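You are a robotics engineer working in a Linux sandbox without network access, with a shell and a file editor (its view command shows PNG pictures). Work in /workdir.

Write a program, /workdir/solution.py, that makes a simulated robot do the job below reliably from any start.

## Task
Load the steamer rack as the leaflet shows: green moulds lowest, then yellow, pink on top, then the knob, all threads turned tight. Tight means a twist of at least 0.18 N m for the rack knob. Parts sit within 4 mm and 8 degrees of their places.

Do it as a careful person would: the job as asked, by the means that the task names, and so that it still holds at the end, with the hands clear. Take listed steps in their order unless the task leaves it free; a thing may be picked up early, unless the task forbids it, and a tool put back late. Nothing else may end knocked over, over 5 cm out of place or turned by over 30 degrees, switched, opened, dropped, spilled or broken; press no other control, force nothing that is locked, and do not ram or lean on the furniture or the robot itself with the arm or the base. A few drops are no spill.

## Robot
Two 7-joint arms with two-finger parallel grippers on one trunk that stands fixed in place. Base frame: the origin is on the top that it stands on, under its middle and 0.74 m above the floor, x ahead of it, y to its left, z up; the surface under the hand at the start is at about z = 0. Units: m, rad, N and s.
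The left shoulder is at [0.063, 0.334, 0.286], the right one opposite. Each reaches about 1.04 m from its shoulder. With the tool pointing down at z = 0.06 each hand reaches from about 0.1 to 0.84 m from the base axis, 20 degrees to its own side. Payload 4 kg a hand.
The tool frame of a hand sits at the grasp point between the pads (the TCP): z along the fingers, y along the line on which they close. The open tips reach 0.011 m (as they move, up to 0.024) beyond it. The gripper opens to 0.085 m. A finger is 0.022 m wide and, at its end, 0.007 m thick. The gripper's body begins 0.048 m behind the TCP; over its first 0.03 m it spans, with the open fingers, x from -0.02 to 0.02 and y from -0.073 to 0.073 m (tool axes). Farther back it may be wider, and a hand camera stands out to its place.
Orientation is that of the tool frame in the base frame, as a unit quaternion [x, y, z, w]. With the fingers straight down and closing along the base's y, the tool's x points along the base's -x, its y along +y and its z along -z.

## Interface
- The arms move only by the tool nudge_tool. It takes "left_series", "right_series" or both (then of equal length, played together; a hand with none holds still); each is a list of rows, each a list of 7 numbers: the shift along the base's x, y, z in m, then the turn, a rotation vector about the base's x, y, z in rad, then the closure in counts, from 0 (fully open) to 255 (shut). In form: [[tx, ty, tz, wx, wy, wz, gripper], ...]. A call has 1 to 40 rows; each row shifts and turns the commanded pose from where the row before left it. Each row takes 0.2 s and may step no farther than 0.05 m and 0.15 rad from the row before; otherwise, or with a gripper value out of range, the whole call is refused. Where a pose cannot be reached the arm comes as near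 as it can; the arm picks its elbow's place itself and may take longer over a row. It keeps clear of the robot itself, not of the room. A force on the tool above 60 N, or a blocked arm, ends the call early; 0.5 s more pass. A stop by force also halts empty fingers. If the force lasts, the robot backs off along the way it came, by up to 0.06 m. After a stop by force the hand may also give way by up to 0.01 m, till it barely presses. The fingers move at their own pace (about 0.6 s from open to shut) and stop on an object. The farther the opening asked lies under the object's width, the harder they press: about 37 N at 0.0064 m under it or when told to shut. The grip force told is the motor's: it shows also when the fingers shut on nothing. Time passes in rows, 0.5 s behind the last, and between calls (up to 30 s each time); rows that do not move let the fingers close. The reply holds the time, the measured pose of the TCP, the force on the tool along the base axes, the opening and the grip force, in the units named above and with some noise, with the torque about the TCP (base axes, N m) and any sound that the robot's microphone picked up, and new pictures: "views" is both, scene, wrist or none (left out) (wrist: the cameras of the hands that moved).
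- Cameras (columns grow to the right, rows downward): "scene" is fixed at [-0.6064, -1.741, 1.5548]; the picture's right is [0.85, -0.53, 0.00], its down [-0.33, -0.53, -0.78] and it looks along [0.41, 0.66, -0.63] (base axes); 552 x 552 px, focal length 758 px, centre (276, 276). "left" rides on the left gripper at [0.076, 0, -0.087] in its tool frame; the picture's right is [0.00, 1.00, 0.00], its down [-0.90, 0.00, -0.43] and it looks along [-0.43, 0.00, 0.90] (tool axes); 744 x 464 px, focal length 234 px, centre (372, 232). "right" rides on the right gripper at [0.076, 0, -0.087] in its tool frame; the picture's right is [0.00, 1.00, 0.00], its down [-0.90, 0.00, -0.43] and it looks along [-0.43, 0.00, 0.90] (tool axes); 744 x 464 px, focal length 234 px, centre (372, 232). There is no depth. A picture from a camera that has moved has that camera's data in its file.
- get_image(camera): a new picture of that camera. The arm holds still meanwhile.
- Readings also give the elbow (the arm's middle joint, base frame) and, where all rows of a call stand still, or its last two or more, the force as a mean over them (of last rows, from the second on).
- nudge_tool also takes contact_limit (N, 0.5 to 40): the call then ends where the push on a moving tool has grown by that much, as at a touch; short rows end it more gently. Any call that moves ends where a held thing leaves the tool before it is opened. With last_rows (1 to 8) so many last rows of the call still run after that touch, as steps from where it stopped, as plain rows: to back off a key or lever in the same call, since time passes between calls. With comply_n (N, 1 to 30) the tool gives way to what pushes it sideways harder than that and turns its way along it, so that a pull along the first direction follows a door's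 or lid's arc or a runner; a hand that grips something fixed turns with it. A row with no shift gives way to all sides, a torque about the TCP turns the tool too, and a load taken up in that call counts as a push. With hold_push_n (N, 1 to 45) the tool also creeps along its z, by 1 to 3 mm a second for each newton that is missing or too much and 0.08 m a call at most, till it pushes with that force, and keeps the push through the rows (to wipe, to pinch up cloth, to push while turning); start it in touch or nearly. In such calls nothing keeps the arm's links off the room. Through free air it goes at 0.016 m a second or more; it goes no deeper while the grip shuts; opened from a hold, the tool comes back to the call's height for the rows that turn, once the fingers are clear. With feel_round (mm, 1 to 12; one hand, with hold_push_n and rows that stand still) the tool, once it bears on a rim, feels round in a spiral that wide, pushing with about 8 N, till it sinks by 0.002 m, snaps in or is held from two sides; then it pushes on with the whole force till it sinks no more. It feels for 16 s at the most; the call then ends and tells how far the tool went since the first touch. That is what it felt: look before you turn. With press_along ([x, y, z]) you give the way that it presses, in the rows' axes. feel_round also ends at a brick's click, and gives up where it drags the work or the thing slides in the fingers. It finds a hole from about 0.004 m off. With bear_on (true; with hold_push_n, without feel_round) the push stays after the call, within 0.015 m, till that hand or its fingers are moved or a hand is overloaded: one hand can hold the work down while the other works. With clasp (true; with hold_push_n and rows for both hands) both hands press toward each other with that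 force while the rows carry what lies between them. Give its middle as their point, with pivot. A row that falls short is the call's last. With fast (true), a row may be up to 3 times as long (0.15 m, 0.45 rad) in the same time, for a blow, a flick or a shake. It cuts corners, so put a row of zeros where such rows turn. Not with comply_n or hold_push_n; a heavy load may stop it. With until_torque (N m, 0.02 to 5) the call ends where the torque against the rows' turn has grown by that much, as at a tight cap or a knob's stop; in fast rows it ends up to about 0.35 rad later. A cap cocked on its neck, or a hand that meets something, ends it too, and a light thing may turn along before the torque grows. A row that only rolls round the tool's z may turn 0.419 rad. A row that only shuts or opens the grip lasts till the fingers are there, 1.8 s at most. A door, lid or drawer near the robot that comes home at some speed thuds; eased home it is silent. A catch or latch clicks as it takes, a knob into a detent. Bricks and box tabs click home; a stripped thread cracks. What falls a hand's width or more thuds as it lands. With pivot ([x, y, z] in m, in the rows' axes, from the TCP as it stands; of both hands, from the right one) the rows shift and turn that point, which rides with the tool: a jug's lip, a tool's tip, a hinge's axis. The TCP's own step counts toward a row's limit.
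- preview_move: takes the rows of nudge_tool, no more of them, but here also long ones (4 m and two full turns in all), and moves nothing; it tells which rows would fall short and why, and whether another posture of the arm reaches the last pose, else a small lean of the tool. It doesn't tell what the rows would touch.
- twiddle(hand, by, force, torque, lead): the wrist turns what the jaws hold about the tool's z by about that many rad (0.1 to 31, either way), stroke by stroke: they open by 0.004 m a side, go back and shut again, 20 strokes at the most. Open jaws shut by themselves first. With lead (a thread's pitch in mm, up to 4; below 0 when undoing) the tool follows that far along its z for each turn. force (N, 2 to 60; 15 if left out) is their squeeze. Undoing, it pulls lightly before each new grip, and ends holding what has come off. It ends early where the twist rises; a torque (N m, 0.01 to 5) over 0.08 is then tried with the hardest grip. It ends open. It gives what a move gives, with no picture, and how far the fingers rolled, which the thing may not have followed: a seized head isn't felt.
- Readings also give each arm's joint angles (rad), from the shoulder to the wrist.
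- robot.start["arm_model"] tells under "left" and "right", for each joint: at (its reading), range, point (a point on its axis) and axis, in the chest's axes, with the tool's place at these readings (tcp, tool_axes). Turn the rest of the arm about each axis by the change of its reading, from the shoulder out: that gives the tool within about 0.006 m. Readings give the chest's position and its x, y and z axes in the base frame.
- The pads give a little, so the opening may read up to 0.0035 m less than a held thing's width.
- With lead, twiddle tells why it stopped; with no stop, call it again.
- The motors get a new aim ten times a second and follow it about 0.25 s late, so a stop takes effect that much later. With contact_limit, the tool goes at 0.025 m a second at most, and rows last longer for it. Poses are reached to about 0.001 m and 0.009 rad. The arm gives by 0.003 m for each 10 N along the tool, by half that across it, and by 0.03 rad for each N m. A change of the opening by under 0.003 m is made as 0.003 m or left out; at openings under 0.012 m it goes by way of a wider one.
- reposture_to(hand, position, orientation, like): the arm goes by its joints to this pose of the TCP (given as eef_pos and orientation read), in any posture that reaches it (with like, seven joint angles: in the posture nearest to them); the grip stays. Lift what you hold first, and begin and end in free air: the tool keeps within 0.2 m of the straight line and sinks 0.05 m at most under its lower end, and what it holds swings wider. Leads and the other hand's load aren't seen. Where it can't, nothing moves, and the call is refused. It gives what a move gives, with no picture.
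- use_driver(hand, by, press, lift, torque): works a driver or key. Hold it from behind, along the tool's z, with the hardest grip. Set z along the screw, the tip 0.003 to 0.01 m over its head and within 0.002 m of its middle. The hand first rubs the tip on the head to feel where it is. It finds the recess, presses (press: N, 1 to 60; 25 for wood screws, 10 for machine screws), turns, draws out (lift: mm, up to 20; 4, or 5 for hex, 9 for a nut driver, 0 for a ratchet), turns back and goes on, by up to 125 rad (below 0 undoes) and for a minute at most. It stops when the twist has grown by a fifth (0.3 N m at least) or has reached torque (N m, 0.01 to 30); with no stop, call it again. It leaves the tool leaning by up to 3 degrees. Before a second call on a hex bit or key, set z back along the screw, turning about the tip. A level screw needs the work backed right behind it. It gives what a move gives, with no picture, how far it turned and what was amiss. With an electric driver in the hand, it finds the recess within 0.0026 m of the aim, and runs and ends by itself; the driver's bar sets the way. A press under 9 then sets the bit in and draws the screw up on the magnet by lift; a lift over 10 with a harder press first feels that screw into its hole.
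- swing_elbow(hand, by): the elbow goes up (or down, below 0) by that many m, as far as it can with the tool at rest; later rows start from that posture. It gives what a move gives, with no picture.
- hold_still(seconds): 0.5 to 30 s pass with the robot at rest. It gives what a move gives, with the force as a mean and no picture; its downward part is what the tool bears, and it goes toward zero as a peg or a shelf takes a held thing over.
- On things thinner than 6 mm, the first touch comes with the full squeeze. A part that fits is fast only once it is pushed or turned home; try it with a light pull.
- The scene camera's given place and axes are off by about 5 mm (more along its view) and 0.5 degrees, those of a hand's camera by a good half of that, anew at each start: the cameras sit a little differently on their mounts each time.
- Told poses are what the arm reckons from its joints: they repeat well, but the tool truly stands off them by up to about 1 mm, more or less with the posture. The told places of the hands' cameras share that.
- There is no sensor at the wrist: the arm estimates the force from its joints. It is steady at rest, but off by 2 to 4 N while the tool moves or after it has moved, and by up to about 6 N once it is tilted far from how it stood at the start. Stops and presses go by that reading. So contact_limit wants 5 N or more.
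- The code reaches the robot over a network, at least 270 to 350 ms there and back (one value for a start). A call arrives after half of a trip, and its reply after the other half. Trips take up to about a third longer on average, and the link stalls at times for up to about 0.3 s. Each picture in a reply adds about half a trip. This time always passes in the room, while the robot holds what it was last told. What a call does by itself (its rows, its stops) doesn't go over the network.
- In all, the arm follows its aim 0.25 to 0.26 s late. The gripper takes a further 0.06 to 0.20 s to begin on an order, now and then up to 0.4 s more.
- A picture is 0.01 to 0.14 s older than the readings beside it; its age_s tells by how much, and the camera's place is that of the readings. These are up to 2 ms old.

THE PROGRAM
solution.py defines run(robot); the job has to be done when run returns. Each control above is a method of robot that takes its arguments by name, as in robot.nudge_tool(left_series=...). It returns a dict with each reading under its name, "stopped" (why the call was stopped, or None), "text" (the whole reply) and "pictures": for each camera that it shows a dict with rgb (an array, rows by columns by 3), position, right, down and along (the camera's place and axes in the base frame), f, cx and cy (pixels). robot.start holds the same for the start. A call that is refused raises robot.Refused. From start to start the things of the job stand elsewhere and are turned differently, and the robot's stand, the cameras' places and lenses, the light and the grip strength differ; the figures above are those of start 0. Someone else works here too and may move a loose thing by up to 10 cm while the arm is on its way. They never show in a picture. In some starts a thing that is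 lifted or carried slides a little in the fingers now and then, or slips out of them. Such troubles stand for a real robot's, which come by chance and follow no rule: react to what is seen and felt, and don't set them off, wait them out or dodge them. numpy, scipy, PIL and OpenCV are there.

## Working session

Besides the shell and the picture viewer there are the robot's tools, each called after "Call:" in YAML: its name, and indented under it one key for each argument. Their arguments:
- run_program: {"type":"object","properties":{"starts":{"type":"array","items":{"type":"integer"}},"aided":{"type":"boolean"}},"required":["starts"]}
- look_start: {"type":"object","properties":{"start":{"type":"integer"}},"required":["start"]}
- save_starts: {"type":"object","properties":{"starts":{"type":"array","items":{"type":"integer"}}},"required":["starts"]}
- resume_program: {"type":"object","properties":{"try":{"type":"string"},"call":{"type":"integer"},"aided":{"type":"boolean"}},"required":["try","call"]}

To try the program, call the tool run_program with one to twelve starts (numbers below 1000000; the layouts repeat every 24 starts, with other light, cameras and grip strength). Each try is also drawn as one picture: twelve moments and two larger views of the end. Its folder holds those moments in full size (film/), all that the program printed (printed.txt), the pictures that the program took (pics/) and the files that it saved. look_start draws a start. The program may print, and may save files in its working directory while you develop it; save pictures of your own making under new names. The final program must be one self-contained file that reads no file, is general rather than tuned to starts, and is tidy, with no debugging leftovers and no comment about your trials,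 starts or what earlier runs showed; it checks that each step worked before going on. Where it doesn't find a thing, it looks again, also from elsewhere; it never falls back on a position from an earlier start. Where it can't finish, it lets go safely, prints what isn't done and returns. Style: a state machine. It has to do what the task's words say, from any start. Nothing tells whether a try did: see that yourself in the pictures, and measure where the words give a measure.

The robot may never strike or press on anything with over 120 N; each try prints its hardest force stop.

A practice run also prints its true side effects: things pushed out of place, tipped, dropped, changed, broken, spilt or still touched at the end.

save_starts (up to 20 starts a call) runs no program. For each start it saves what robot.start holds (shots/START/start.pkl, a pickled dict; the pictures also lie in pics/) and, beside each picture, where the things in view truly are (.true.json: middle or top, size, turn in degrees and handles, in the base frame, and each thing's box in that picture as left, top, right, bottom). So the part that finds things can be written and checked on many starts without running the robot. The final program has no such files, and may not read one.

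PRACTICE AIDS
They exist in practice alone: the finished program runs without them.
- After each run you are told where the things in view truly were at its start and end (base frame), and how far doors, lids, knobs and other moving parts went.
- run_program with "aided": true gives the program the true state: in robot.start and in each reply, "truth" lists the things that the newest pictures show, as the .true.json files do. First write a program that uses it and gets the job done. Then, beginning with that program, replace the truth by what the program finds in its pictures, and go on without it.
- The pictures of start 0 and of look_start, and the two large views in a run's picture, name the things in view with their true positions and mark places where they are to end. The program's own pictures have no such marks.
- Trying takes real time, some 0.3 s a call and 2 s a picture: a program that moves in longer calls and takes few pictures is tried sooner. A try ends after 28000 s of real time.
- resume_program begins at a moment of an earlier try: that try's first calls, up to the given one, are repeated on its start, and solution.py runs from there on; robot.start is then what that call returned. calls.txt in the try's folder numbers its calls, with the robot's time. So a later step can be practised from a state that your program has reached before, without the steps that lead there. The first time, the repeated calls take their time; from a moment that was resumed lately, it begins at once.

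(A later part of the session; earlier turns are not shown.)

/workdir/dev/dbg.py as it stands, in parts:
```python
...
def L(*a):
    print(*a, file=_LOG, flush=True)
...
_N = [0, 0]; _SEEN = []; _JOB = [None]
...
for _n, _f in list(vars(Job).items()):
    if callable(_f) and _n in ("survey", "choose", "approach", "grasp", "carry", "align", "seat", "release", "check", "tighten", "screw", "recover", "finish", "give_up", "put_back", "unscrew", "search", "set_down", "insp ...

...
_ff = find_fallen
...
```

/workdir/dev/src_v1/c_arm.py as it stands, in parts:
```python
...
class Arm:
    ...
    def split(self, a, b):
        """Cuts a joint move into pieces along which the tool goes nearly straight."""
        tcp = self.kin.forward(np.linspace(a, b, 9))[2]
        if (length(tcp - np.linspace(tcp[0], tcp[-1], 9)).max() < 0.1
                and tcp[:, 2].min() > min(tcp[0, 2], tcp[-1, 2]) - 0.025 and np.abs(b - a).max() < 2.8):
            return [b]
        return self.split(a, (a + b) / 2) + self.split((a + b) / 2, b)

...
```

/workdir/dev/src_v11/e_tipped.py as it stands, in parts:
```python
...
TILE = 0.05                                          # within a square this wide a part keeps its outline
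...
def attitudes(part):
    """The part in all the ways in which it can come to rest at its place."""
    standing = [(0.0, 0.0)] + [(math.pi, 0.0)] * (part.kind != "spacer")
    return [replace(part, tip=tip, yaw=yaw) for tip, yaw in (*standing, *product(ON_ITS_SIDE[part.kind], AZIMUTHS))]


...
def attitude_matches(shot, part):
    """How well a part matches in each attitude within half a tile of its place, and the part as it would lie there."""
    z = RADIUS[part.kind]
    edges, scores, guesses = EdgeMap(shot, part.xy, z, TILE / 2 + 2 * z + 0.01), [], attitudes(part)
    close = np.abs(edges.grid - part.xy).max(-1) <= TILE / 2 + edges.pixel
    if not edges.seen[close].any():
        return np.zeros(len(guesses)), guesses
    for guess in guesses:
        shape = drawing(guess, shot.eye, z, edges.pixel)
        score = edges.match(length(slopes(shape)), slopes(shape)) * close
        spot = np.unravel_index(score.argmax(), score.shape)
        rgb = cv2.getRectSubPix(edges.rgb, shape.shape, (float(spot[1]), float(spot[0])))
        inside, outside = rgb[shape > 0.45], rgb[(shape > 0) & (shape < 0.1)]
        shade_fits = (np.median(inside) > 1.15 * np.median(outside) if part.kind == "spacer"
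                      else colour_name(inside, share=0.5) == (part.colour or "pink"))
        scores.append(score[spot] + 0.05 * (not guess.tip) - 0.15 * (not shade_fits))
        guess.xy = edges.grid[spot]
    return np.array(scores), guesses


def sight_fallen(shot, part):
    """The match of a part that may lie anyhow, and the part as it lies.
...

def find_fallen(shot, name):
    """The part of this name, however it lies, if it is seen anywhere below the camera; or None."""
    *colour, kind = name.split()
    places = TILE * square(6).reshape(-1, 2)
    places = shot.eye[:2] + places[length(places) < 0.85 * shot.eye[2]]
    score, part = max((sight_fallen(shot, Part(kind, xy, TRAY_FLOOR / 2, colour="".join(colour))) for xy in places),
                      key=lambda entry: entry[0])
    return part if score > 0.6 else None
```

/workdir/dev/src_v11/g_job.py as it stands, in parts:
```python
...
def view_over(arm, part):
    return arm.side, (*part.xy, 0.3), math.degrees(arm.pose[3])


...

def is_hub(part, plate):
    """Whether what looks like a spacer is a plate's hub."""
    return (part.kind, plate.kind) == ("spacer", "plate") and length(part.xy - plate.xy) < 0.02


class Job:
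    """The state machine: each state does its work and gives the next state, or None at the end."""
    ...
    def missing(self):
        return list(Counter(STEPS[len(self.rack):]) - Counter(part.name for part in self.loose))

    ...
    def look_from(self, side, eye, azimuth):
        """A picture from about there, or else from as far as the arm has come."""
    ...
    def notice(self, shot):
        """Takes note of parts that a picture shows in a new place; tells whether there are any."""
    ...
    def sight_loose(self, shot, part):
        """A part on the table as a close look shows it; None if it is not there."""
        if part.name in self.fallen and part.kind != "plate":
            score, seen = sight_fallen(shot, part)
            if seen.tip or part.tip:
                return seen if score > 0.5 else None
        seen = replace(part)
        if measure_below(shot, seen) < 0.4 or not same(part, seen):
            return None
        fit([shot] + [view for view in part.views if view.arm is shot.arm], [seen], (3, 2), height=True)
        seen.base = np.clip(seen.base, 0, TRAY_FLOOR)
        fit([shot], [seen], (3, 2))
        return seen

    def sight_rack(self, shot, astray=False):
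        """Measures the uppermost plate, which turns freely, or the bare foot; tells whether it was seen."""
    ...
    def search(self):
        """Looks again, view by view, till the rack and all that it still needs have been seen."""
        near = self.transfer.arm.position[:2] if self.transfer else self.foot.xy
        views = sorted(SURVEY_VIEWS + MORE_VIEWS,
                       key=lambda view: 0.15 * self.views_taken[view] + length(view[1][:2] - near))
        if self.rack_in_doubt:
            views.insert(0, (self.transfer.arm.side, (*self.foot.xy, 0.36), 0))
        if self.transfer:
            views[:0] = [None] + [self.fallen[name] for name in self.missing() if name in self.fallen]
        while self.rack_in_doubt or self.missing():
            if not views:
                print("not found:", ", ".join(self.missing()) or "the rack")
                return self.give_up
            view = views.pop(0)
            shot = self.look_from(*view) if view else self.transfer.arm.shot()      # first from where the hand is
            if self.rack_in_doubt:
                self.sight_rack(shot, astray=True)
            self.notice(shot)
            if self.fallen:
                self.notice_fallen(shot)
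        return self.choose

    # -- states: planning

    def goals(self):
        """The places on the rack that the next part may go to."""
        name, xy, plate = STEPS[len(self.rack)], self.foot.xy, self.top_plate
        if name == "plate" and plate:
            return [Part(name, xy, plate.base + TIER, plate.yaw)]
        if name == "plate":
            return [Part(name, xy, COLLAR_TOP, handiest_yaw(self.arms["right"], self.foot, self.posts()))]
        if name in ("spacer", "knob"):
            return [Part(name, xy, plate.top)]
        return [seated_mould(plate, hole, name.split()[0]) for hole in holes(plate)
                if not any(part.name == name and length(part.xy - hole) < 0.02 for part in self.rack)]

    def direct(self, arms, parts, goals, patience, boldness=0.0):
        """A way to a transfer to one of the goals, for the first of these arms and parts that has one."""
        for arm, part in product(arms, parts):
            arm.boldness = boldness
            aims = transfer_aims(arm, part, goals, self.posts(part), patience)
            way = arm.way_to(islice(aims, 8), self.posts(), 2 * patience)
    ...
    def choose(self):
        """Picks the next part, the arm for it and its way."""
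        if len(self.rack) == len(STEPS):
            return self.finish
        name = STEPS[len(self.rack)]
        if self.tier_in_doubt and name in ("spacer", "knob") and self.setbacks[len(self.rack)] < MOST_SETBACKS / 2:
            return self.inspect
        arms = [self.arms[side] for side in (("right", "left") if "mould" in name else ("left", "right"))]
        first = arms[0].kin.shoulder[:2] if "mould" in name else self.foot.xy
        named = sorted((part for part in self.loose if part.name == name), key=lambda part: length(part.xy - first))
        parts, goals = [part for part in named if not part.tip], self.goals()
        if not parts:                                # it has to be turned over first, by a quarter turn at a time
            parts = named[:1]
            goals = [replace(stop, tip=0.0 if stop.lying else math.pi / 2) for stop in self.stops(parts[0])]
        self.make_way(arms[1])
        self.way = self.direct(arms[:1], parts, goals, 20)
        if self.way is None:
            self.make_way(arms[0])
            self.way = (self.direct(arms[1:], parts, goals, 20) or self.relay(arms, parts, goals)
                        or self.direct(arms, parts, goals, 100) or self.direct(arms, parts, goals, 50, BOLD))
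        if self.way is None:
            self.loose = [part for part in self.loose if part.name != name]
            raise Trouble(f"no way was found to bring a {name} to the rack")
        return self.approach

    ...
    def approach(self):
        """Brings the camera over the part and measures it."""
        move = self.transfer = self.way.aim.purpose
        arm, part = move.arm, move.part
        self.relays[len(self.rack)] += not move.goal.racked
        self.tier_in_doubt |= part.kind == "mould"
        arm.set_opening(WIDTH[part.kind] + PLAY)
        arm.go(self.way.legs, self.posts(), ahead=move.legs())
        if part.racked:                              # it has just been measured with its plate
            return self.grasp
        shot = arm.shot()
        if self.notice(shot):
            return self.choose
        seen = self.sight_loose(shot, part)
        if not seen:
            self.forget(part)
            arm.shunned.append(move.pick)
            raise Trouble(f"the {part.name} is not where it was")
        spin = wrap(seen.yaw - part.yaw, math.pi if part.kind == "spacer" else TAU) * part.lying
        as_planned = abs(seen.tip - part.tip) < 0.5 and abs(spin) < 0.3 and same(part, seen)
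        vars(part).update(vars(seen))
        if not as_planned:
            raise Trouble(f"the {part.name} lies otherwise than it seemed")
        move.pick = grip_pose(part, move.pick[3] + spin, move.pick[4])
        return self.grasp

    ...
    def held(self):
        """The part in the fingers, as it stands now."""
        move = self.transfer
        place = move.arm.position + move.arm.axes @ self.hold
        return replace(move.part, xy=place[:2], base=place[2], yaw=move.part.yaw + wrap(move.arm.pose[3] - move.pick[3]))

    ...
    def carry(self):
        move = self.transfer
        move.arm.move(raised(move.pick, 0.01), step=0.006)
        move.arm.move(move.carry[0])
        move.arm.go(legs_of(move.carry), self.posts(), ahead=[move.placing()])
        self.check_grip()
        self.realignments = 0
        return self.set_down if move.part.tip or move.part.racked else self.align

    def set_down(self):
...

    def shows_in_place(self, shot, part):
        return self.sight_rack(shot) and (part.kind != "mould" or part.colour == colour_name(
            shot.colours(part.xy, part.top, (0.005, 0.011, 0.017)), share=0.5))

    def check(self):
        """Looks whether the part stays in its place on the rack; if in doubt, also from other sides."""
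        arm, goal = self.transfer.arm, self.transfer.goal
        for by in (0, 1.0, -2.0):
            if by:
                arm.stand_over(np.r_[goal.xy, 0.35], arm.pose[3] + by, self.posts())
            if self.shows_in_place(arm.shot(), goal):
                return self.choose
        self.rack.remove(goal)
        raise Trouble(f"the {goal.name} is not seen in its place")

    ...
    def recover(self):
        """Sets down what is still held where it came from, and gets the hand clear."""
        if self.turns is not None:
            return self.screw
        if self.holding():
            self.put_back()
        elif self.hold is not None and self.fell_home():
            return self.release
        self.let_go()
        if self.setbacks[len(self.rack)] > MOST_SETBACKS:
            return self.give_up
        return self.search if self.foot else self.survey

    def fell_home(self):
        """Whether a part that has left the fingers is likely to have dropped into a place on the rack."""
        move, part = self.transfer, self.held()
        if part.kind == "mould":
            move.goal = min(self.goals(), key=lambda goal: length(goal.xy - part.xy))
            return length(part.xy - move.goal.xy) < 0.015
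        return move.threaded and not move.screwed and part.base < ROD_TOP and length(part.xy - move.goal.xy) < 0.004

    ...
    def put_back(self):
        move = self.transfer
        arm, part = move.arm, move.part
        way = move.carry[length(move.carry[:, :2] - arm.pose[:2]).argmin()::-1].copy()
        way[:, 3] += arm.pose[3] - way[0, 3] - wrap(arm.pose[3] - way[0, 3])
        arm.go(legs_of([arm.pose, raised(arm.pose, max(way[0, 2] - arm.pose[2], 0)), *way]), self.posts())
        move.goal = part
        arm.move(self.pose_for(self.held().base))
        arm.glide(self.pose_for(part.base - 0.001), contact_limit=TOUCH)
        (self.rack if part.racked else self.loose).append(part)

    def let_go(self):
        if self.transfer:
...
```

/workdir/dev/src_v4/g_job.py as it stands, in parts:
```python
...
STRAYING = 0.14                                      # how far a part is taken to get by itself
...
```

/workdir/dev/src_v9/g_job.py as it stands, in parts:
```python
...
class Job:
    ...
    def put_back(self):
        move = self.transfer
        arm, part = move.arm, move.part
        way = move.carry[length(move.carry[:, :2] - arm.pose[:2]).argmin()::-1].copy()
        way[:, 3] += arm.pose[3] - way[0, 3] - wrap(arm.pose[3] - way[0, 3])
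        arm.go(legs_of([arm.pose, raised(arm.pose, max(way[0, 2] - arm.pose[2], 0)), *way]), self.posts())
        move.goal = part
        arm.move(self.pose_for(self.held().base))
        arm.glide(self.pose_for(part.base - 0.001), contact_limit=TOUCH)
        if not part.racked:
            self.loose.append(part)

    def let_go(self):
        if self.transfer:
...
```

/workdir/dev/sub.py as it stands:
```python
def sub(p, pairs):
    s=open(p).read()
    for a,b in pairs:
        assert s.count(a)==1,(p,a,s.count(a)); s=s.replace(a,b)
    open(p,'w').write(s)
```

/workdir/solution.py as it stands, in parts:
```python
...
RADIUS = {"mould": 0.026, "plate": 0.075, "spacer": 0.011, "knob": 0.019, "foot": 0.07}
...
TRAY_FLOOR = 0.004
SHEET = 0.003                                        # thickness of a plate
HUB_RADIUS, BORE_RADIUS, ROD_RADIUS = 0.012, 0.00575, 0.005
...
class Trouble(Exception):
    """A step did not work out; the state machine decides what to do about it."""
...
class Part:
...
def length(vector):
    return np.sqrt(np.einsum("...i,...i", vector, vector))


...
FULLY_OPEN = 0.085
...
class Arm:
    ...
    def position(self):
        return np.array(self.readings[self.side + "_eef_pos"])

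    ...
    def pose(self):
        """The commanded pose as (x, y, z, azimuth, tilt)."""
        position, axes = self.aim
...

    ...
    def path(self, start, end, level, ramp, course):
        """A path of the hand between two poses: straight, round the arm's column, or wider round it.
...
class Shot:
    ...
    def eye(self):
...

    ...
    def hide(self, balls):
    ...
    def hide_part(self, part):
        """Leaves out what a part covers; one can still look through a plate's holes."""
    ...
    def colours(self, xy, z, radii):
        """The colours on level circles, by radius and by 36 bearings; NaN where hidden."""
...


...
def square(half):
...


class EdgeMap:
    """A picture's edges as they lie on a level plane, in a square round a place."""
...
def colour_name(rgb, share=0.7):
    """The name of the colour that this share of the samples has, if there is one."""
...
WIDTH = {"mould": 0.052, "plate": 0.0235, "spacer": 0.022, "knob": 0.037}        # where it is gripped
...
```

```bash
cd /workdir && export OMP_NUM_THREADS=1 && python - <<'EOF'
import sys; sys.path.insert(0,'dev')
from sub import sub
sub('src/e_tipped.py',[
('''    z = RADIUS[part.kind]
    edges, scores, guesses = EdgeMap(shot, part.xy, z, TILE / 2 + 2 * z + 0.01), [], attitudes(part)
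''','''    z = part.base + RADIUS[part.kind]
    edges, scores, guesses = EdgeMap(shot, part.xy, z, TILE / 2 + 2 * RADIUS[part.kind] + 0.01), [], attitudes(part)
'''),
('''def find_fallen(shot, name):
    """The part of this name, however it lies, if it is seen anywhere below the camera; or None."""
    *colour, kind = name.split()
    places = TILE * square(6).reshape(-1, 2)
    places = shot.eye[:2] + places[length(places) < 0.85 * shot.eye[2]]
    score, part = max((sight_fallen(shot, Part(kind, xy, TRAY_FLOOR / 2, colour="".join(colour))) for xy in places),
                      key=lambda entry: entry[0])
''','''def find_fallen(shot, name, middle, reach, base):
    """The part of this name, however it lies, if it is seen on a level round a place; or None."""
    *colour, kind = name.split()
    places = TILE * square(6).reshape(-1, 2)
    guesses = [Part(kind, middle + offset, base, colour="".join(colour)) for offset in places[length(places) < reach]]
    score, part = max((sight_fallen(shot, guess) for guess in guesses), key=lambda entry: entry[0])
'''),
])
sub('src/g_job.py',[
('''find_fallen(shot, name)
''','''find_fallen(shot, name, shot.eye[:2], 0.85 * shot.eye[2], TRAY_FLOOR / 2)
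'''),
('''        """A part on the table as a close look shows it; None if it is not there."""''','''        """A loose part as a close look shows it; None if it is not there."""'''),
('''        seen.base = np.clip(seen.base, 0, TRAY_FLOOR)
''','''        seen.base = part.base if part.racked else np.clip(seen.base, 0, TRAY_FLOOR)
'''),
('''        return self.choose

    # -- states: planning
''','''        return self.choose

    def search_plate(self):
        """Looks whether a part that is lost close to the rack has come to rest on the uppermost plate, or in a hole."""
        arm, name, plate = self.transfer.arm, self.transfer.part.name, self.top_plate
        shot = self.look_from(arm.side, (*plate.xy, plate.top + 0.22), math.degrees(arm.pose[3]))
        if self.sight_rack(shot):
            filled = [goal for goal in self.goals() if goal.kind == "mould" and shows_colour(shot, goal)]
            for part in self.rack[self.rack.index(plate) + 1:]:
                shot.hide_part(part)
            shot.hide([(*plate.xy, z, HUB_RADIUS) for z in (plate.base, plate.top)])
            part = find_fallen(shot, name, plate.xy, RADIUS["plate"], plate.base + SHEET)
            if (part and length(part.xy - plate.xy) < RADIUS["plate"]
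                    and (part.tip or all(length(part.xy - mould.xy) > 0.015 for mould in filled))):
                self.loose.append(part)
            else:
                self.rack += filled[:1]
        return self.search

    # -- states: planning
'''),
('''        named = sorted((part for part in self.loose if part.name == name), key=lambda part: length(part.xy - first))
''','''        named = sorted((part for part in self.loose if part.name == name), key=lambda part: length(part.xy - first))
        named = [part for part in named if part.racked] or named       # one that lies on the plate is in the way
'''),
('''        if part.racked:                              # it has just been measured with its plate
            return self.grasp
        shot = arm.shot()
        if self.notice(shot):
''','''        if part in self.rack:                        # it has just been measured with its plate
            return self.grasp
        shot = arm.shot()
        if not part.racked and self.notice(shot):
'''),
('''        return self.set_down if move.part.tip or move.part.racked else self.align
''','''        return self.set_down if move.part.tip or (move.part.racked and not move.goal.racked) else self.align
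'''),
('''    def shows_in_place(self, shot, part):
        return self.sight_rack(shot) and (part.kind != "mould" or part.colour == colour_name(
            shot.colours(part.xy, part.top, (0.005, 0.011, 0.017)), share=0.5))

''',''),
('''            if self.shows_in_place(arm.shot(), goal):
                return self.choose
        self.rack.remove(goal)
''','''            shot = arm.shot()
            if self.sight_rack(shot) and (goal.kind != "mould" or shows_colour(shot, goal)):
                return self.choose
        self.rack.remove(goal)
        self.fallen[goal.name] = view_over(arm, goal)
'''),
('''        return self.search if self.foot else self.survey

    def fell_home(self):
        """Whether a part that has left the fingers is likely to have dropped into a place on the rack."""
        move, part = self.transfer, self.held()
        if part.kind == "mould":
            move.goal = min(self.goals(), key=lambda goal: length(goal.xy - part.xy))
            return length(part.xy - move.goal.xy) < 0.015
        return''','''        if self.top_plate and self.transfer.part.kind != "plate" and self.transfer.part.name in self.missing():
            return self.search_plate if length(self.transfer.arm.position[:2] - self.foot.xy) < STRAYING else self.search
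        return self.search if self.foot else self.survey

    def fell_home(self):
        """Whether a part has left the fingers when it was already over the rod."""
        move, part = self.transfer, self.held()
        return'''),
('''        (self.rack if part.racked else self.loose).append(part)

    def let_go''','''        if not part.racked:
            self.loose.append(part)

    def let_go'''),
('''def is_hub(''','''def shows_colour(shot, mould):
    return mould.colour == colour_name(shot.colours(mould.xy, mould.top, (0.005, 0.011, 0.017)), share=0.5)


def is_hub('''),
])
sub('dev/dbg.py',[('"inspect", "take_out")','"inspect", "take_out", "search_plate")'),
('''def find_fallen(shot, name):
    r = _ff(shot, name); L("  FALLEN", name, r and (r.xy, round''','''def find_fallen(shot, name, *a):
    r = _ff(shot, name, *a); L("  FALLEN", name, r and (r.xy, r.base, round''')])
EOF
cat > dev/e20.py <<'EOF'

# ---- experiment: the fingers are opened over the plate, to practise finding what lands there
_rng = np.random.default_rng()
_DROPS = [0]
def _state(job, tag):
    T = job.robot.get_image(camera=job.transfer.arm.side)["truth"]; _N[1] += 1
    L(tag, [(t["name"], t["centre"], t.get("yaw"), t.get("tilt")) for t in T if t["name"] == job.transfer.part.name.replace(" ", " cake ") or t["name"].endswith(job.transfer.part.kind) and job.transfer.part.kind != "mould"])
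_carry = Job.carry
def carry(job):
    move = job.transfer; arm = move.arm
    if move.part.kind != "plate" and move.goal.racked and not move.part.racked and _rng.random() < DROP_P[move.part.kind] and job.setbacks[len(job.rack)] < 3:
        off = move.part.xy - move.pick[:2]
        far = _rng.uniform(0.012, 0.06); rows0 = arm.rows; hit = []
        def rows(poses):
            out = rows0(poses)
            near = np.flatnonzero((length(poses[:, :2] - move.carry[-1, :2]) < far))
            if len(near):
                k = max(near[0] - 1, 0); arm.closure = int(round(255 * (1 - (WIDTH[move.part.kind] + 0.008) / FULLY_OPEN)))
                out = out[:k + 2]
                for r in out[k:]: r[6] = arm.closure
                hit.append(k)
            return out
        call0 = arm.call
        def call(control, **a):
            s = call0(control, **a)
            if hit:
                arm.aim = arm.position, arm.axes; del arm.rows, arm.call; _DROPS[0] += 1
                _state(job, f"DROP {move.part.name} far {far:.3f} rack {len(job.rack)} foot {job.foot.xy} goal {move.goal.xy}")
                raise Trouble("dropped on purpose")
            return s
        arm.rows, arm.call = rows, call
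        try: return _carry(job)
        finally:
            if "rows" in vars(arm): del arm.rows, arm.call
    return _carry(job)
Job.carry = carry
_choose = Job.choose
def choose(job):
    return job.finish if len(job.rack) >= STOP_AT and not job.tier_in_doubt else _choose(job)
Job.choose = choose
_search = Job.search
def search(job):
    if sum(job.views_taken.values()) > 7 + 4 * (_DROPS[0] + 1): return job.give_up
    return _search(job)
Job.search = search
DROP_P, STOP_AT = dict(mould=0.6, spacer=0.4, knob=0), 9
EOF
cat src/*.py dev/dbg.py dev/e20.py > solution.py && python -c "import solution" ; rm -f log.txt; sed -n '/def carry(self)/,/def set_down/p' src/g_job.py
```

```text
    def carry(self):
        move = self.transfer
        move.arm.move(raised(move.pick, 0.01), step=0.006)
        move.arm.move(move.carry[0])
        move.arm.go(legs_of(move.carry), self.posts(), ahead=[move.placing()])
        self.check_grip()
        self.realignments = 0
        return self.set_down if move.part.tip or (move.part.racked and not move.goal.racked) else self.align

    def set_down(self):
```

Call:
run_program:
  starts: [227,228,229,232,234,237,239,240]
  aided: true

```text
start 227: the program ran to its end; ended at 970 s after 299 calls; force stops 0; side effects: none; picture: runs/045_start227/film.png
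truly, at the start (base frame, m): steamer rack foot middle [0.286, -0.156, 0.081], turned -16.0 degrees; steamer plate middle [0.254, 0.215, 0.014], turned -91.0 degrees; green cake mould middle [0.308, -0.39, 0.021], turned -90.0 degrees; green cake mould middle [0.212, -0.293, 0.021], turned 82.0 degrees; green cake mould middle [0.386, -0.468, 0.021], turned -90.0 degrees; rack spacer middle [0.393, 0.332, 0.013], turned 63.0 degrees; steamer plate middle [0.252, 0.051, 0.014], turned -91.0 degrees; yellow cake mould middle [0.23, -0.468, 0.021], turned -90.0 degrees; yellow cake mould middle [0.308, -0.312, 0.021], turned -90.0 degrees; yellow cake mould middle [0.386, -0.39, 0.021], turned -90.0 degrees; rack spacer middle [0.372, 0.259, 0.017], turned -95.0 degrees; steamer plate middle [0.394, 0.131, 0.014], turned -91.0 degrees; pink cake mould middle [0.23, -0.39, 0.021], turned -90.0 degrees; pink cake mould middle [0.308, -0.468, 0.021], turned -90.0 degrees; pink cake mould middle [0.386, -0.312, 0.021], turned -90.0 degrees; rack knob middle [0.427, -0.158, 0.02], turned 74.0 degrees
truly, at the end (base frame, m): steamer rack foot middle [0.286, -0.156, 0.081], turned -16.0 degrees; steamer plate middle [0.254, 0.215, 0.014], turned -91.0 degrees; green cake mould middle [0.331, -0.153, 0.036], turned -47.0 degrees; green cake mould middle [0.267, -0.198, 0.036], turned 88.0 degrees; green cake mould middle [0.259, -0.12, 0.036], turned 58.0 degrees; rack spacer middle [0.298, -0.132, 0.048], turned -34.0 degrees; steamer plate middle [0.285, -0.157, 0.044], turned 155.0 degrees; yellow cake mould middle [0.23, -0.468, 0.021], turned -90.0 degrees; yellow cake mould middle [0.308, -0.312, 0.021], turned -90.0 degrees; yellow cake mould middle [0.386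, -0.39, 0.021], turned -90.0 degrees; rack spacer middle [0.328, -0.104, 0.047], turned 26.0 degrees; steamer plate middle [0.394, 0.131, 0.014], turned -91.0 degrees; pink cake mould middle [0.23, -0.39, 0.021], turned -90.0 degrees; pink cake mould middle [0.308, -0.468, 0.021], turned -90.0 degrees; pink cake mould middle [0.386, -0.312, 0.021], turned -90.0 degrees; rack knob middle [0.427, -0.158, 0.02], turned 74.0 degrees
carry: dropped on purpose
approach: the green mould lies otherwise than it seemed
approach: the green mould is not where it was
carry: dropped on purpose
carry: dropped on purpose
grasp: the fingers met something on their way down to the spacer
grasp: the fingers met something on their way down to the spacer
grasp: the fingers met something on their way down to the spacer
grasp: the fingers met something on their way down to the spacer
grasp: the fingers met something on their way down to the spacer
Not done: spacer, plate, yellow mould, yellow mould, yellow mould, spacer, plate, pink mould, pink mould, pink mould, knob

start 228: the program ran to its end; ended at 1230 s after 287 calls; force stops 0; side effects: none; picture: runs/045_start228/film.png
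truly, at the start (base frame, m): steamer rack foot middle [0.291, 0.006, 0.081], turned -71.0 degrees; steamer plate middle [0.308, 0.367, 0.014], turned -90.0 degrees; green cake mould middle [0.371, -0.237, 0.021], turned -91.0 degrees; green cake mould middle [0.294, -0.158, 0.021], turned -91.0 degrees; green cake mould middle [0.448, -0.316, 0.021], turned -91.0 degrees; rack spacer middle [0.446, 0.415, 0.017], turned -41.0 degrees; steamer plate middle [0.308, 0.203, 0.014], turned -90.0 degrees; yellow cake mould middle [0.089, -0.232, 0.017], turned -86.0 degrees; yellow cake mould middle [0.372, -0.159, 0.021], turned -91.0 degrees; yellow cake mould middle [0.449, -0.238, 0.021], turned -91.0 degrees; rack spacer middle [0.412, 0.489, 0.013], turned -160.0 degrees; steamer plate middle [0.449, 0.285, 0.014], turned -90.0 degrees; pink cake mould middle [0.184, -0.212, 0.017], turned -117.0 degrees; pink cake mould middle [0.37, -0.315, 0.021], turned -91.0 degrees; pink cake mould middle [0.45, -0.16, 0.021], turned -91.0 degrees; rack knob middle [0.463, 0.165, 0.024], turned -90.0 degrees
truly, at the end (base frame, m): steamer rack foot middle [0.291, 0.006, 0.081], turned -71.0 degrees; steamer plate middle [0.308, 0.367, 0.014], turned -90.0 degrees; green cake mould middle [0.267, -0.034, 0.036], turned -106.0 degrees; green cake mould middle [0.336, 0.005, 0.036], turned -76.0 degrees; green cake mould middle [0.266, 0.045, 0.036], turned -151.0 degrees; steamer plate middle [0.29, 0.005, 0.044], turned -90.0 degrees; yellow cake mould middle [0.335, 0.006, 0.082], turned -155.0 degrees; yellow cake mould middle [0.459, 0.209, 0.026], turned -131.0 degrees; yellow cake mould middle [0.267, 0.044, 0.082], turned -28.0 degrees; rack spacer middle [0.412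, 0.489, 0.013], turned -160.0 degrees; steamer plate middle [0.29, 0.006, 0.09], turned 31.0 degrees; pink cake mould middle [0.184, -0.212, 0.017], turned -117.0 degrees; pink cake mould middle [0.37, -0.315, 0.021], turned -91.0 degrees; pink cake mould middle [0.45, -0.16, 0.021], turned -91.0 degrees; rack knob middle [0.462, 0.161, 0.024], turned -85.0 degrees; rack tray middle [0.378, 0.285, 0.007], turned -90.0 degrees
carry: dropped on purpose
carry: dropped on purpose
choose: no way was found to bring a yellow mould to the rack
choose: no way was found to bring a yellow mould to the rack
choose: no way was found to bring a yellow mould to the rack
choose: no way was found to bring a yellow mould to the rack
choose: no way was found to bring a yellow mould to the rack
choose: no way was found to bring a yellow mould to the rack
choose: no way was found to bring a yellow mould to the rack
choose: no way was found to bring a yellow mould to the rack
Not done: yellow mould, spacer, plate, pink mould, pink mould, pink mould, knob

start 229: the program ran to its end; ended at 1429 s after 205 calls; force stops 0; side effects: none; picture: runs/045_start229/film.png
truly, at the start (base frame, m): steamer rack foot middle [0.419, 0.007, 0.081], turned -179.0 degrees; steamer plate middle [0.274, 0.364, 0.014], turned -90.0 degrees; green cake mould middle [0.358, -0.24, 0.021], turned -90.0 degrees; green cake mould middle [0.28, -0.162, 0.021], turned -90.0 degrees; green cake mould middle [0.436, -0.318, 0.021], turned -90.0 degrees; rack spacer middle [0.39, 0.421, 0.017], turned 119.0 degrees; steamer plate middle [0.273, 0.2, 0.014], turned -90.0 degrees; yellow cake mould middle [0.201, -0.35, 0.017], turned -60.0 degrees; yellow cake mould middle [0.358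, -0.162, 0.021], turned -90.0 degrees; yellow cake mould middle [0.436, -0.24, 0.021], turned -90.0 degrees; rack spacer middle [0.441, 0.521, 0.013], turned -134.0 degrees; steamer plate middle [0.414, 0.281, 0.014], turned -90.0 degrees; pink cake mould middle [0.167, -0.24, 0.017], turned -28.0 degrees; pink cake mould middle [0.358, -0.318, 0.021], turned -90.0 degrees; pink cake mould middle [0.46, -0.138, 0.021], turned 25.0 degrees; rack knob middle [0.418, 0.136, 0.024], turned 27.0 degrees
truly, at the end (base frame, m): steamer rack foot middle [0.419, 0.007, 0.081], turned -179.0 degrees; steamer plate middle [0.274, 0.364, 0.014], turned -90.0 degrees; green cake mould middle [0.396, -0.036, 0.044], turned -48.0 degrees; green cake mould middle [0.514, -0.061, 0.017], turned -103.0 degrees; green cake mould middle [0.476, -0.025, 0.051], turned -49.0 degrees; rack spacer middle [0.39, 0.421, 0.017], turned 119.0 degrees; steamer plate middle [0.419, 0.007, 0.045], turned -91.0 degrees; yellow cake mould middle [0.201, -0.35, 0.017], turned -60.0 degrees; yellow cake mould middle [0.358, -0.162, 0.021], turned -90.0 degrees; yellow cake mould middle [0.436, -0.24, 0.021], turned -90.0 degrees; rack spacer middle [0.441, 0.521, 0.013], turned -134.0 degrees; steamer plate middle [0.414, 0.281, 0.014], turned -90.0 degrees; pink cake mould middle [0.167, -0.24, 0.017], turned -28.0 degrees; pink cake mould middle [0.358, -0.318, 0.021], turned -90.0 degrees; pink cake mould middle [0.461, -0.146, 0.021], turned 27.0 degrees; rack knob middle [0.418, 0.136, 0.024], turned 27.0 degrees
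carry: dropped on purpose
carry: dropped on purpose
carry: dropped on purpose
choose: no way was found to bring a green mould to the rack
choose: no way was found to bring a green mould to the rack
not found: green mould
Not done: green mould, green mould, spacer, plate, yellow mould, yellow mould, yellow mould, spacer, plate, pink mould, pink mould, pink mould, knob

start 232: the program ran to its end; ended at 760 s after 248 calls; force stops 0; side effects: none; picture: runs/045_start232/film.png
truly, at the start (base frame, m): steamer rack foot middle [0.304, -0.205, 0.081], turned -81.0 degrees; steamer plate middle [0.28, 0.161, 0.014], turned -91.0 degrees; green cake mould middle [0.367, -0.432, 0.021], turned -89.0 degrees; green cake mould middle [0.288, -0.356, 0.021], turned -89.0 degrees; green cake mould middle [0.446, -0.509, 0.021], turned -89.0 degrees; rack spacer middle [0.274, 0.316, 0.013], turned 135.0 degrees; steamer plate middle [0.279, -0.003, 0.014], turned -91.0 degrees; yellow cake mould middle [0.15, -0.426, 0.017], turned 4.0 degrees; yellow cake mould middle [0.366, -0.354, 0.021], turned -89.0 degrees; yellow cake mould middle [0.445, -0.431, 0.021], turned -89.0 degrees; rack spacer middle [0.423, 0.324, 0.013], turned 111.0 degrees; steamer plate middle [0.421, 0.078, 0.014], turned -91.0 degrees; pink cake mould middle [0.155, -0.528, 0.017], turned 86.0 degrees; pink cake mould middle [0.368, -0.51, 0.021], turned -89.0 degrees; pink cake mould middle [0.444, -0.353, 0.021], turned -89.0 degrees; rack knob middle [0.433, -0.042, 0.024], turned -91.0 degrees
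truly, at the end (base frame, m): steamer rack foot middle [0.304, -0.205, 0.081], turned -81.0 degrees; steamer plate middle [0.28, 0.161, 0.014], turned -91.0 degrees; green cake mould middle [0.392, -0.11, 0.025], turned -44.0 degrees; green cake mould middle [0.344, -0.228, 0.036], turned -75.0 degrees; green cake mould middle [0.304, -0.158, 0.036], turned -88.0 degrees; rack spacer middle [0.274, 0.316, 0.013], turned 135.0 degrees; steamer plate middle [0.304, -0.205, 0.044], turned -120.0 degrees; yellow cake mould middle [0.15, -0.426, 0.017], turned 4.0 degrees; yellow cake mould middle [0.366, -0.354, 0.021], turned -89.0 degrees; yellow cake mould middle [0.445, -0.431, 0.021], turned -89.0 degrees; rack spacer middle [0.423, 0.324, 0.013], turned 111.0 degrees; steamer plate middle [0.421, 0.078, 0.014], turned -91.0 degrees; pink cake mould middle [0.155, -0.528, 0.017], turned 86.0 degrees; pink cake mould middle [0.368, -0.51, 0.021], turned -89.0 degrees; pink cake mould middle [0.444, -0.353, 0.021], turned -89.0 degrees; rack knob middle [0.433, -0.042, 0.024], turned -91.0 degrees
carry: dropped on purpose
carry: dropped on purpose
carry: dropped on purpose
approach: the green mould lies otherwise than it seemed
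approach: the green mould is not where it was
approach: the green mould is not where it was
approach: the green mould lies otherwise than it seemed
approach: the green mould is not where it was
grasp: the green mould is not in the fingers
approach: the green mould lies otherwise than it seemed
approach: the green mould is not where it was
grasp: the green mould is not in the fingers
grasp: the green mould is not in the fingers
Not done: green mould, spacer, plate, yellow mould, yellow mould, yellow mould, spacer, plate, pink mould, pink mould, pink mould, knob

start 234: the program ran to its end; ended at 2462 s after 516 calls; force stops 0; side effects: none; picture: runs/045_start234/film.png
truly, at the start (base frame, m): steamer rack foot middle [0.377, 0.002, 0.081], turned -100.0 degrees; steamer plate middle [0.303, 0.361, 0.014], turned -92.0 degrees; green cake mould middle [0.369, -0.235, 0.021], turned -89.0 degrees; green cake mould middle [0.289, -0.159, 0.021], turned -89.0 degrees; green cake mould middle [0.448, -0.312, 0.021], turned -89.0 degrees; rack spacer middle [0.429, 0.499, 0.013], turned -153.0 degrees; steamer plate middle [0.297, 0.197, 0.014], turned -92.0 degrees; yellow cake mould middle [0.176, -0.251, 0.017], turned 42.0 degrees; yellow cake mould middle [0.367, -0.157, 0.021], turned -89.0 degrees; yellow cake mould middle [0.447, -0.234, 0.021], turned -89.0 degrees; rack spacer middle [0.279, 0.513, 0.013], turned -177.0 degrees; steamer plate middle [0.441, 0.274, 0.014], turned -92.0 degrees; pink cake mould middle [0.291, -0.237, 0.021], turned -89.0 degrees; pink cake mould middle [0.37, -0.313, 0.021], turned -89.0 degrees; pink cake mould middle [0.445, -0.156, 0.021], turned -89.0 degrees; rack knob middle [0.42, 0.164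, 0.024], turned -7.0 degrees
truly, at the end (base frame, m): steamer rack foot middle [0.304, 0.029, 0.081], turned -101.0 degrees; steamer plate middle [0.303, 0.361, 0.014], turned -92.0 degrees; green cake mould middle [0.278, -0.008, 0.036], turned -106.0 degrees; green cake mould middle [0.349, 0.027, 0.036], turned -58.0 degrees; green cake mould middle [0.284, 0.071, 0.036], turned -136.0 degrees; rack spacer middle [0.429, 0.499, 0.013], turned -153.0 degrees; steamer plate middle [0.304, 0.03, 0.044], turned -93.0 degrees; yellow cake mould middle [0.325, 0.07, 0.082], turned -21.0 degrees; yellow cake mould middle [0.257, 0.029, 0.082], turned 30.0 degrees; yellow cake mould middle [0.226, 0.095, 0.025], turned 32.0 degrees; steamer plate middle [0.304, 0.03, 0.09], turned 91.0 degrees; pink cake mould middle [0.291, -0.237, 0.021], turned -89.0 degrees; pink cake mould middle [0.37, -0.313, 0.021], turned -89.0 degrees; pink cake mould middle [0.445, -0.156, 0.021], turned -89.0 degrees; rack knob middle [0.42, 0.164, 0.024], turned -7.0 degrees; rack tray middle [0.37, 0.277, 0.007], turned -92.0 degrees
carry: dropped on purpose
carry: dropped on purpose
carry: dropped on purpose
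carry: dropped on purpose
carry: dropped on purpose
approach: the yellow mould lies otherwise than it seemed
carry: dropped on purpose
approach: the yellow mould lies otherwise than it seemed
carry: dropped on purpose
choose: no way was found to bring a yellow mould to the rack
choose: no way was found to bring a yellow mould to the rack
choose: no way was found to bring a yellow mould to the rack
choose: no way was found to bring a yellow mould to the rack
Not done: yellow mould, spacer, plate, pink mould, pink mould, pink mould, knob

start 237: the program ran to its end; ended at 1637 s after 399 calls; force stops 0; side effects: none; picture: runs/045_start237/film.png
truly, at the start (base frame, m): steamer rack foot middle [0.298, -0.156, 0.081], turned -84.0 degrees; steamer plate middle [0.258, 0.217, 0.014], turned -90.0 degrees; green cake mould middle [0.308, -0.39, 0.021], turned -90.0 degrees; green cake mould middle [0.23, -0.312, 0.021], turned -90.0 degrees; green cake mould middle [0.386, -0.468, 0.021], turned -90.0 degrees; rack spacer middle [0.472, 0.372, 0.013], turned -102.0 degrees; steamer plate middle [0.258, 0.053, 0.014], turned -90.0 degrees; yellow cake mould middle [0.107, -0.46, 0.017], turned -149.0 degrees; yellow cake mould middle [0.308, -0.312, 0.021], turned -90.0 degrees; yellow cake mould middle [0.386, -0.39, 0.021], turned -90.0 degrees; steamer plate middle [0.399, 0.135, 0.014], turned -90.0 degrees; pink cake mould middle [0.23, -0.39, 0.021], turned -90.0 degrees; pink cake mould middle [0.308, -0.468, 0.021], turned -90.0 degrees; pink cake mould middle [0.402, -0.287, 0.021], turned 20.0 degrees; rack knob middle [0.413, 0.015, 0.024], turned -90.0 degrees; steamer leaflet middle [0.58, -0.517, 0.133], turned -89.0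 degrees
truly, at the end (base frame, m): steamer rack foot middle [0.298, -0.156, 0.081], turned -84.0 degrees; steamer plate middle [0.258, 0.217, 0.014], turned -90.0 degrees; green cake mould middle [0.258, -0.132, 0.036], turned 31.0 degrees; green cake mould middle [0.338, -0.136, 0.036], turned -13.0 degrees; green cake mould middle [0.295, -0.202, 0.036], turned 128.0 degrees; steamer plate middle [0.297, -0.156, 0.044], turned 177.0 degrees; yellow cake mould middle [0.369, -0.218, 0.025], turned -80.0 degrees; yellow cake mould middle [0.308, -0.312, 0.021], turned -90.0 degrees; yellow cake mould middle [0.386, -0.39, 0.021], turned -90.0 degrees; steamer plate middle [0.298, -0.156, 0.09], turned 178.0 degrees; pink cake mould middle [0.23, -0.39, 0.021], turned -90.0 degrees; pink cake mould middle [0.308, -0.468, 0.021], turned -90.0 degrees; pink cake mould middle [0.402, -0.287, 0.021], turned 20.0 degrees; rack knob middle [0.413, 0.015, 0.024], turned -90.0 degrees; red tea towel middle [0.297, -0.625, 0.018], its own corners [[0.353, -0.567, 0.001], [0.391, -0.611, 0.001], [0.2, -0.711, 0.001], [0.23, -0.509, 0.01]], 24% lying open; rack tray middle [0.328, 0.135, 0.007], turned -90.0 degrees
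carry: dropped on purpose
carry: dropped on purpose
carry: dropped on purpose
carry: the right elbow did not swing: it fell short
carry: dropped on purpose
carry: dropped on purpose
not found: yellow mould
Not done: yellow mould, yellow mould, yellow mould, spacer, plate, pink mould, pink mould, pink mould, knob

start 239: the program ran to its end; ended at 1154 s after 258 calls; force stops 0; side effects: none; picture: runs/045_start239/film.png
truly, at the start (base frame, m): steamer rack foot middle [0.426, -0.026, 0.081], turned -90.0 degrees; steamer plate middle [0.298, 0.361, 0.014], turned -90.0 degrees; green cake mould middle [0.358, -0.24, 0.021], turned -90.0 degrees; green cake mould middle [0.258, -0.18, 0.021], turned 73.0 degrees; green cake mould middle [0.461, -0.312, 0.021], turned -107.0 degrees; rack spacer middle [0.327, 0.498, 0.013], turned -73.0 degrees; steamer plate middle [0.297, 0.197, 0.014], turned -90.0 degrees; yellow cake mould middle [0.289, -0.275, 0.021], turned 85.0 degrees; yellow cake mould middle [0.358, -0.162, 0.021], turned -90.0 degrees; yellow cake mould middle [0.436, -0.24, 0.021], turned -90.0 degrees; rack spacer middle [0.497, 0.488, 0.013], turned -137.0 degrees; steamer plate middle [0.439, 0.279, 0.014], turned -90.0 degrees; pink cake mould middle [0.086, -0.218, 0.017], turned 93.0 degrees; pink cake mould middle [0.358, -0.318, 0.021], turned -90.0 degrees; pink cake mould middle [0.436, -0.162, 0.021], turned -90.0 degrees; rack knob middle [0.452, 0.158, 0.024], turned -90.0 degrees
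truly, at the end (base frame, m): steamer rack foot middle [0.426, -0.026, 0.081], turned -90.0 degrees; steamer plate middle [0.298, 0.361, 0.014], turned -90.0 degrees; green cake mould middle [0.471, -0.027, 0.036], turned -53.0 degrees; green cake mould middle [0.028, -0.068, 0.026], turned -14.0 degrees; green cake mould middle [0.404, 0.017, 0.039], turned -91.0 degrees; rack spacer middle [0.327, 0.498, 0.013], turned -73.0 degrees; steamer plate middle [0.426, -0.026, 0.044], turned -91.0 degrees; yellow cake mould middle [0.289, -0.275, 0.021], turned 85.0 degrees; yellow cake mould middle [0.358, -0.162, 0.021], turned -90.0 degrees; yellow cake mould middle [0.436, -0.24, 0.021], turned -90.0 degrees; rack spacer middle [0.497, 0.488, 0.013], turned -137.0 degrees; steamer plate middle [0.439, 0.279, 0.014], turned -90.0 degrees; pink cake mould middle [0.086, -0.218, 0.017], turned 93.0 degrees; pink cake mould middle [0.358, -0.318, 0.021], turned -90.0 degrees; pink cake mould middle [0.436, -0.162, 0.021], turned -90.0 degrees; rack knob middle [0.452, 0.158, 0.024], turned -90.0 degrees
carry: dropped on purpose
approach: the green mould lies otherwise than it seemed
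grasp: the green mould is not in the fingers
carry: dropped on purpose
inspect: a green mould is askew
carry: dropped on purpose
carry: dropped on purpose
not found: green mould
Not done: green mould, spacer, plate, yellow mould, yellow mould, yellow mould, spacer, plate, pink mould, pink mould, pink mould, knob

start 240: the program ran to its end; ended at 1100 s after 366 calls; force stops 0; side effects: none; picture: runs/045_start240/film.png
truly, at the start (base frame, m): steamer rack foot middle [0.248, -0.143, 0.081], turned -150.0 degrees; steamer plate middle [0.258, 0.217, 0.014], turned -90.0 degrees; green cake mould middle [0.308, -0.39, 0.021], turned -90.0 degrees; green cake mould middle [0.23, -0.312, 0.021], turned -90.0 degrees; green cake mould middle [0.386, -0.468, 0.021], turned -90.0 degrees; rack spacer middle [0.371, 0.358, 0.013], turned -156.0 degrees; steamer plate middle [0.258, 0.053, 0.014], turned -90.0 degrees; yellow cake mould middle [0.091, -0.436, 0.017], turned -104.0 degrees; yellow cake mould middle [0.308, -0.312, 0.021], turned -90.0 degrees; yellow cake mould middle [0.386, -0.39, 0.021], turned -90.0 degrees; rack spacer middle [0.434, 0.363, 0.013], turned 168.0 degrees; steamer plate middle [0.399, 0.135, 0.014], turned -90.0 degrees; pink cake mould middle [0.214, -0.451, 0.021], turned 169.0 degrees; pink cake mould middle [0.308, -0.468, 0.021], turned -90.0 degrees; pink cake mould middle [0.386, -0.312, 0.021], turned -90.0 degrees; rack knob middle [0.397, -0.123, 0.02], turned 35.0 degrees
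truly, at the end (base frame, m): steamer rack foot middle [0.248, -0.143, 0.081], turned -150.0 degrees; steamer plate middle [0.258, 0.217, 0.014], turned -90.0 degrees; green cake mould middle [0.24, -0.19, 0.036], turned -46.0 degrees; green cake mould middle [0.291, -0.127, 0.036], turned -60.0 degrees; green cake mould middle [0.214, -0.115, 0.036], turned 150.0 degrees; steamer plate middle [0.248, -0.144, 0.044], turned 170.0 degrees; yellow cake mould middle [0.232, 0.071, 0.021], turned 161.0 degrees; yellow cake mould middle [0.211, -0.116, 0.08], turned -50.0 degrees; yellow cake mould middle [0.372, 0.087, 0.021], turned -72.0 degrees; rack spacer middle [0.434, 0.363, 0.013], turned 168.0 degrees; steamer plate middle [0.248, -0.143, 0.091], turned -67.0 degrees; pink cake mould middle [0.214, -0.451, 0.021], turned 169.0 degrees; pink cake mould middle [0.308, -0.468, 0.021], turned -90.0 degrees; pink cake mould middle [0.386, -0.312, 0.021], turned -90.0 degrees; rack knob middle [0.397, -0.123, 0.02], turned 35.0 degrees; red tea towel middle [0.297, -0.625, 0.018], its own corners [[0.353, -0.567, 0.001], [0.39, -0.611, 0.001], [0.2, -0.711, 0.001], [0.229, -0.509, 0.01]], 24% lying open
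approach: the plate is not where it was
seat: the plate did not go down to its place: stopped in row 2 (left hand): the force on the tool changed by as much as was asked; the commanded pose now lies on the row's line, as far along as the tool got
seat: the plate did not go down to its place: stopped in row 2 (left hand): the force on the tool changed by as much as was asked; the commanded pose now lies on the row's line, as far along as the tool got
carry: dropped on purpose
approach: the yellow mould lies otherwise than it seemed
carry: dropped on purpose
approach: the yellow mould lies otherwise than it seemed
approach: the yellow mould is not where it was
approach: the yellow mould is not where it was
approach: the yellow mould is not where it was
choose: no way was found to bring a yellow mould to the rack
approach: the yellow mould lies otherwise than it seemed
approach: the yellow mould lies otherwise than it seemed
Not done: yellow mould, yellow mould, spacer, plate, pink mould, pink mould, pink mould, knob
```

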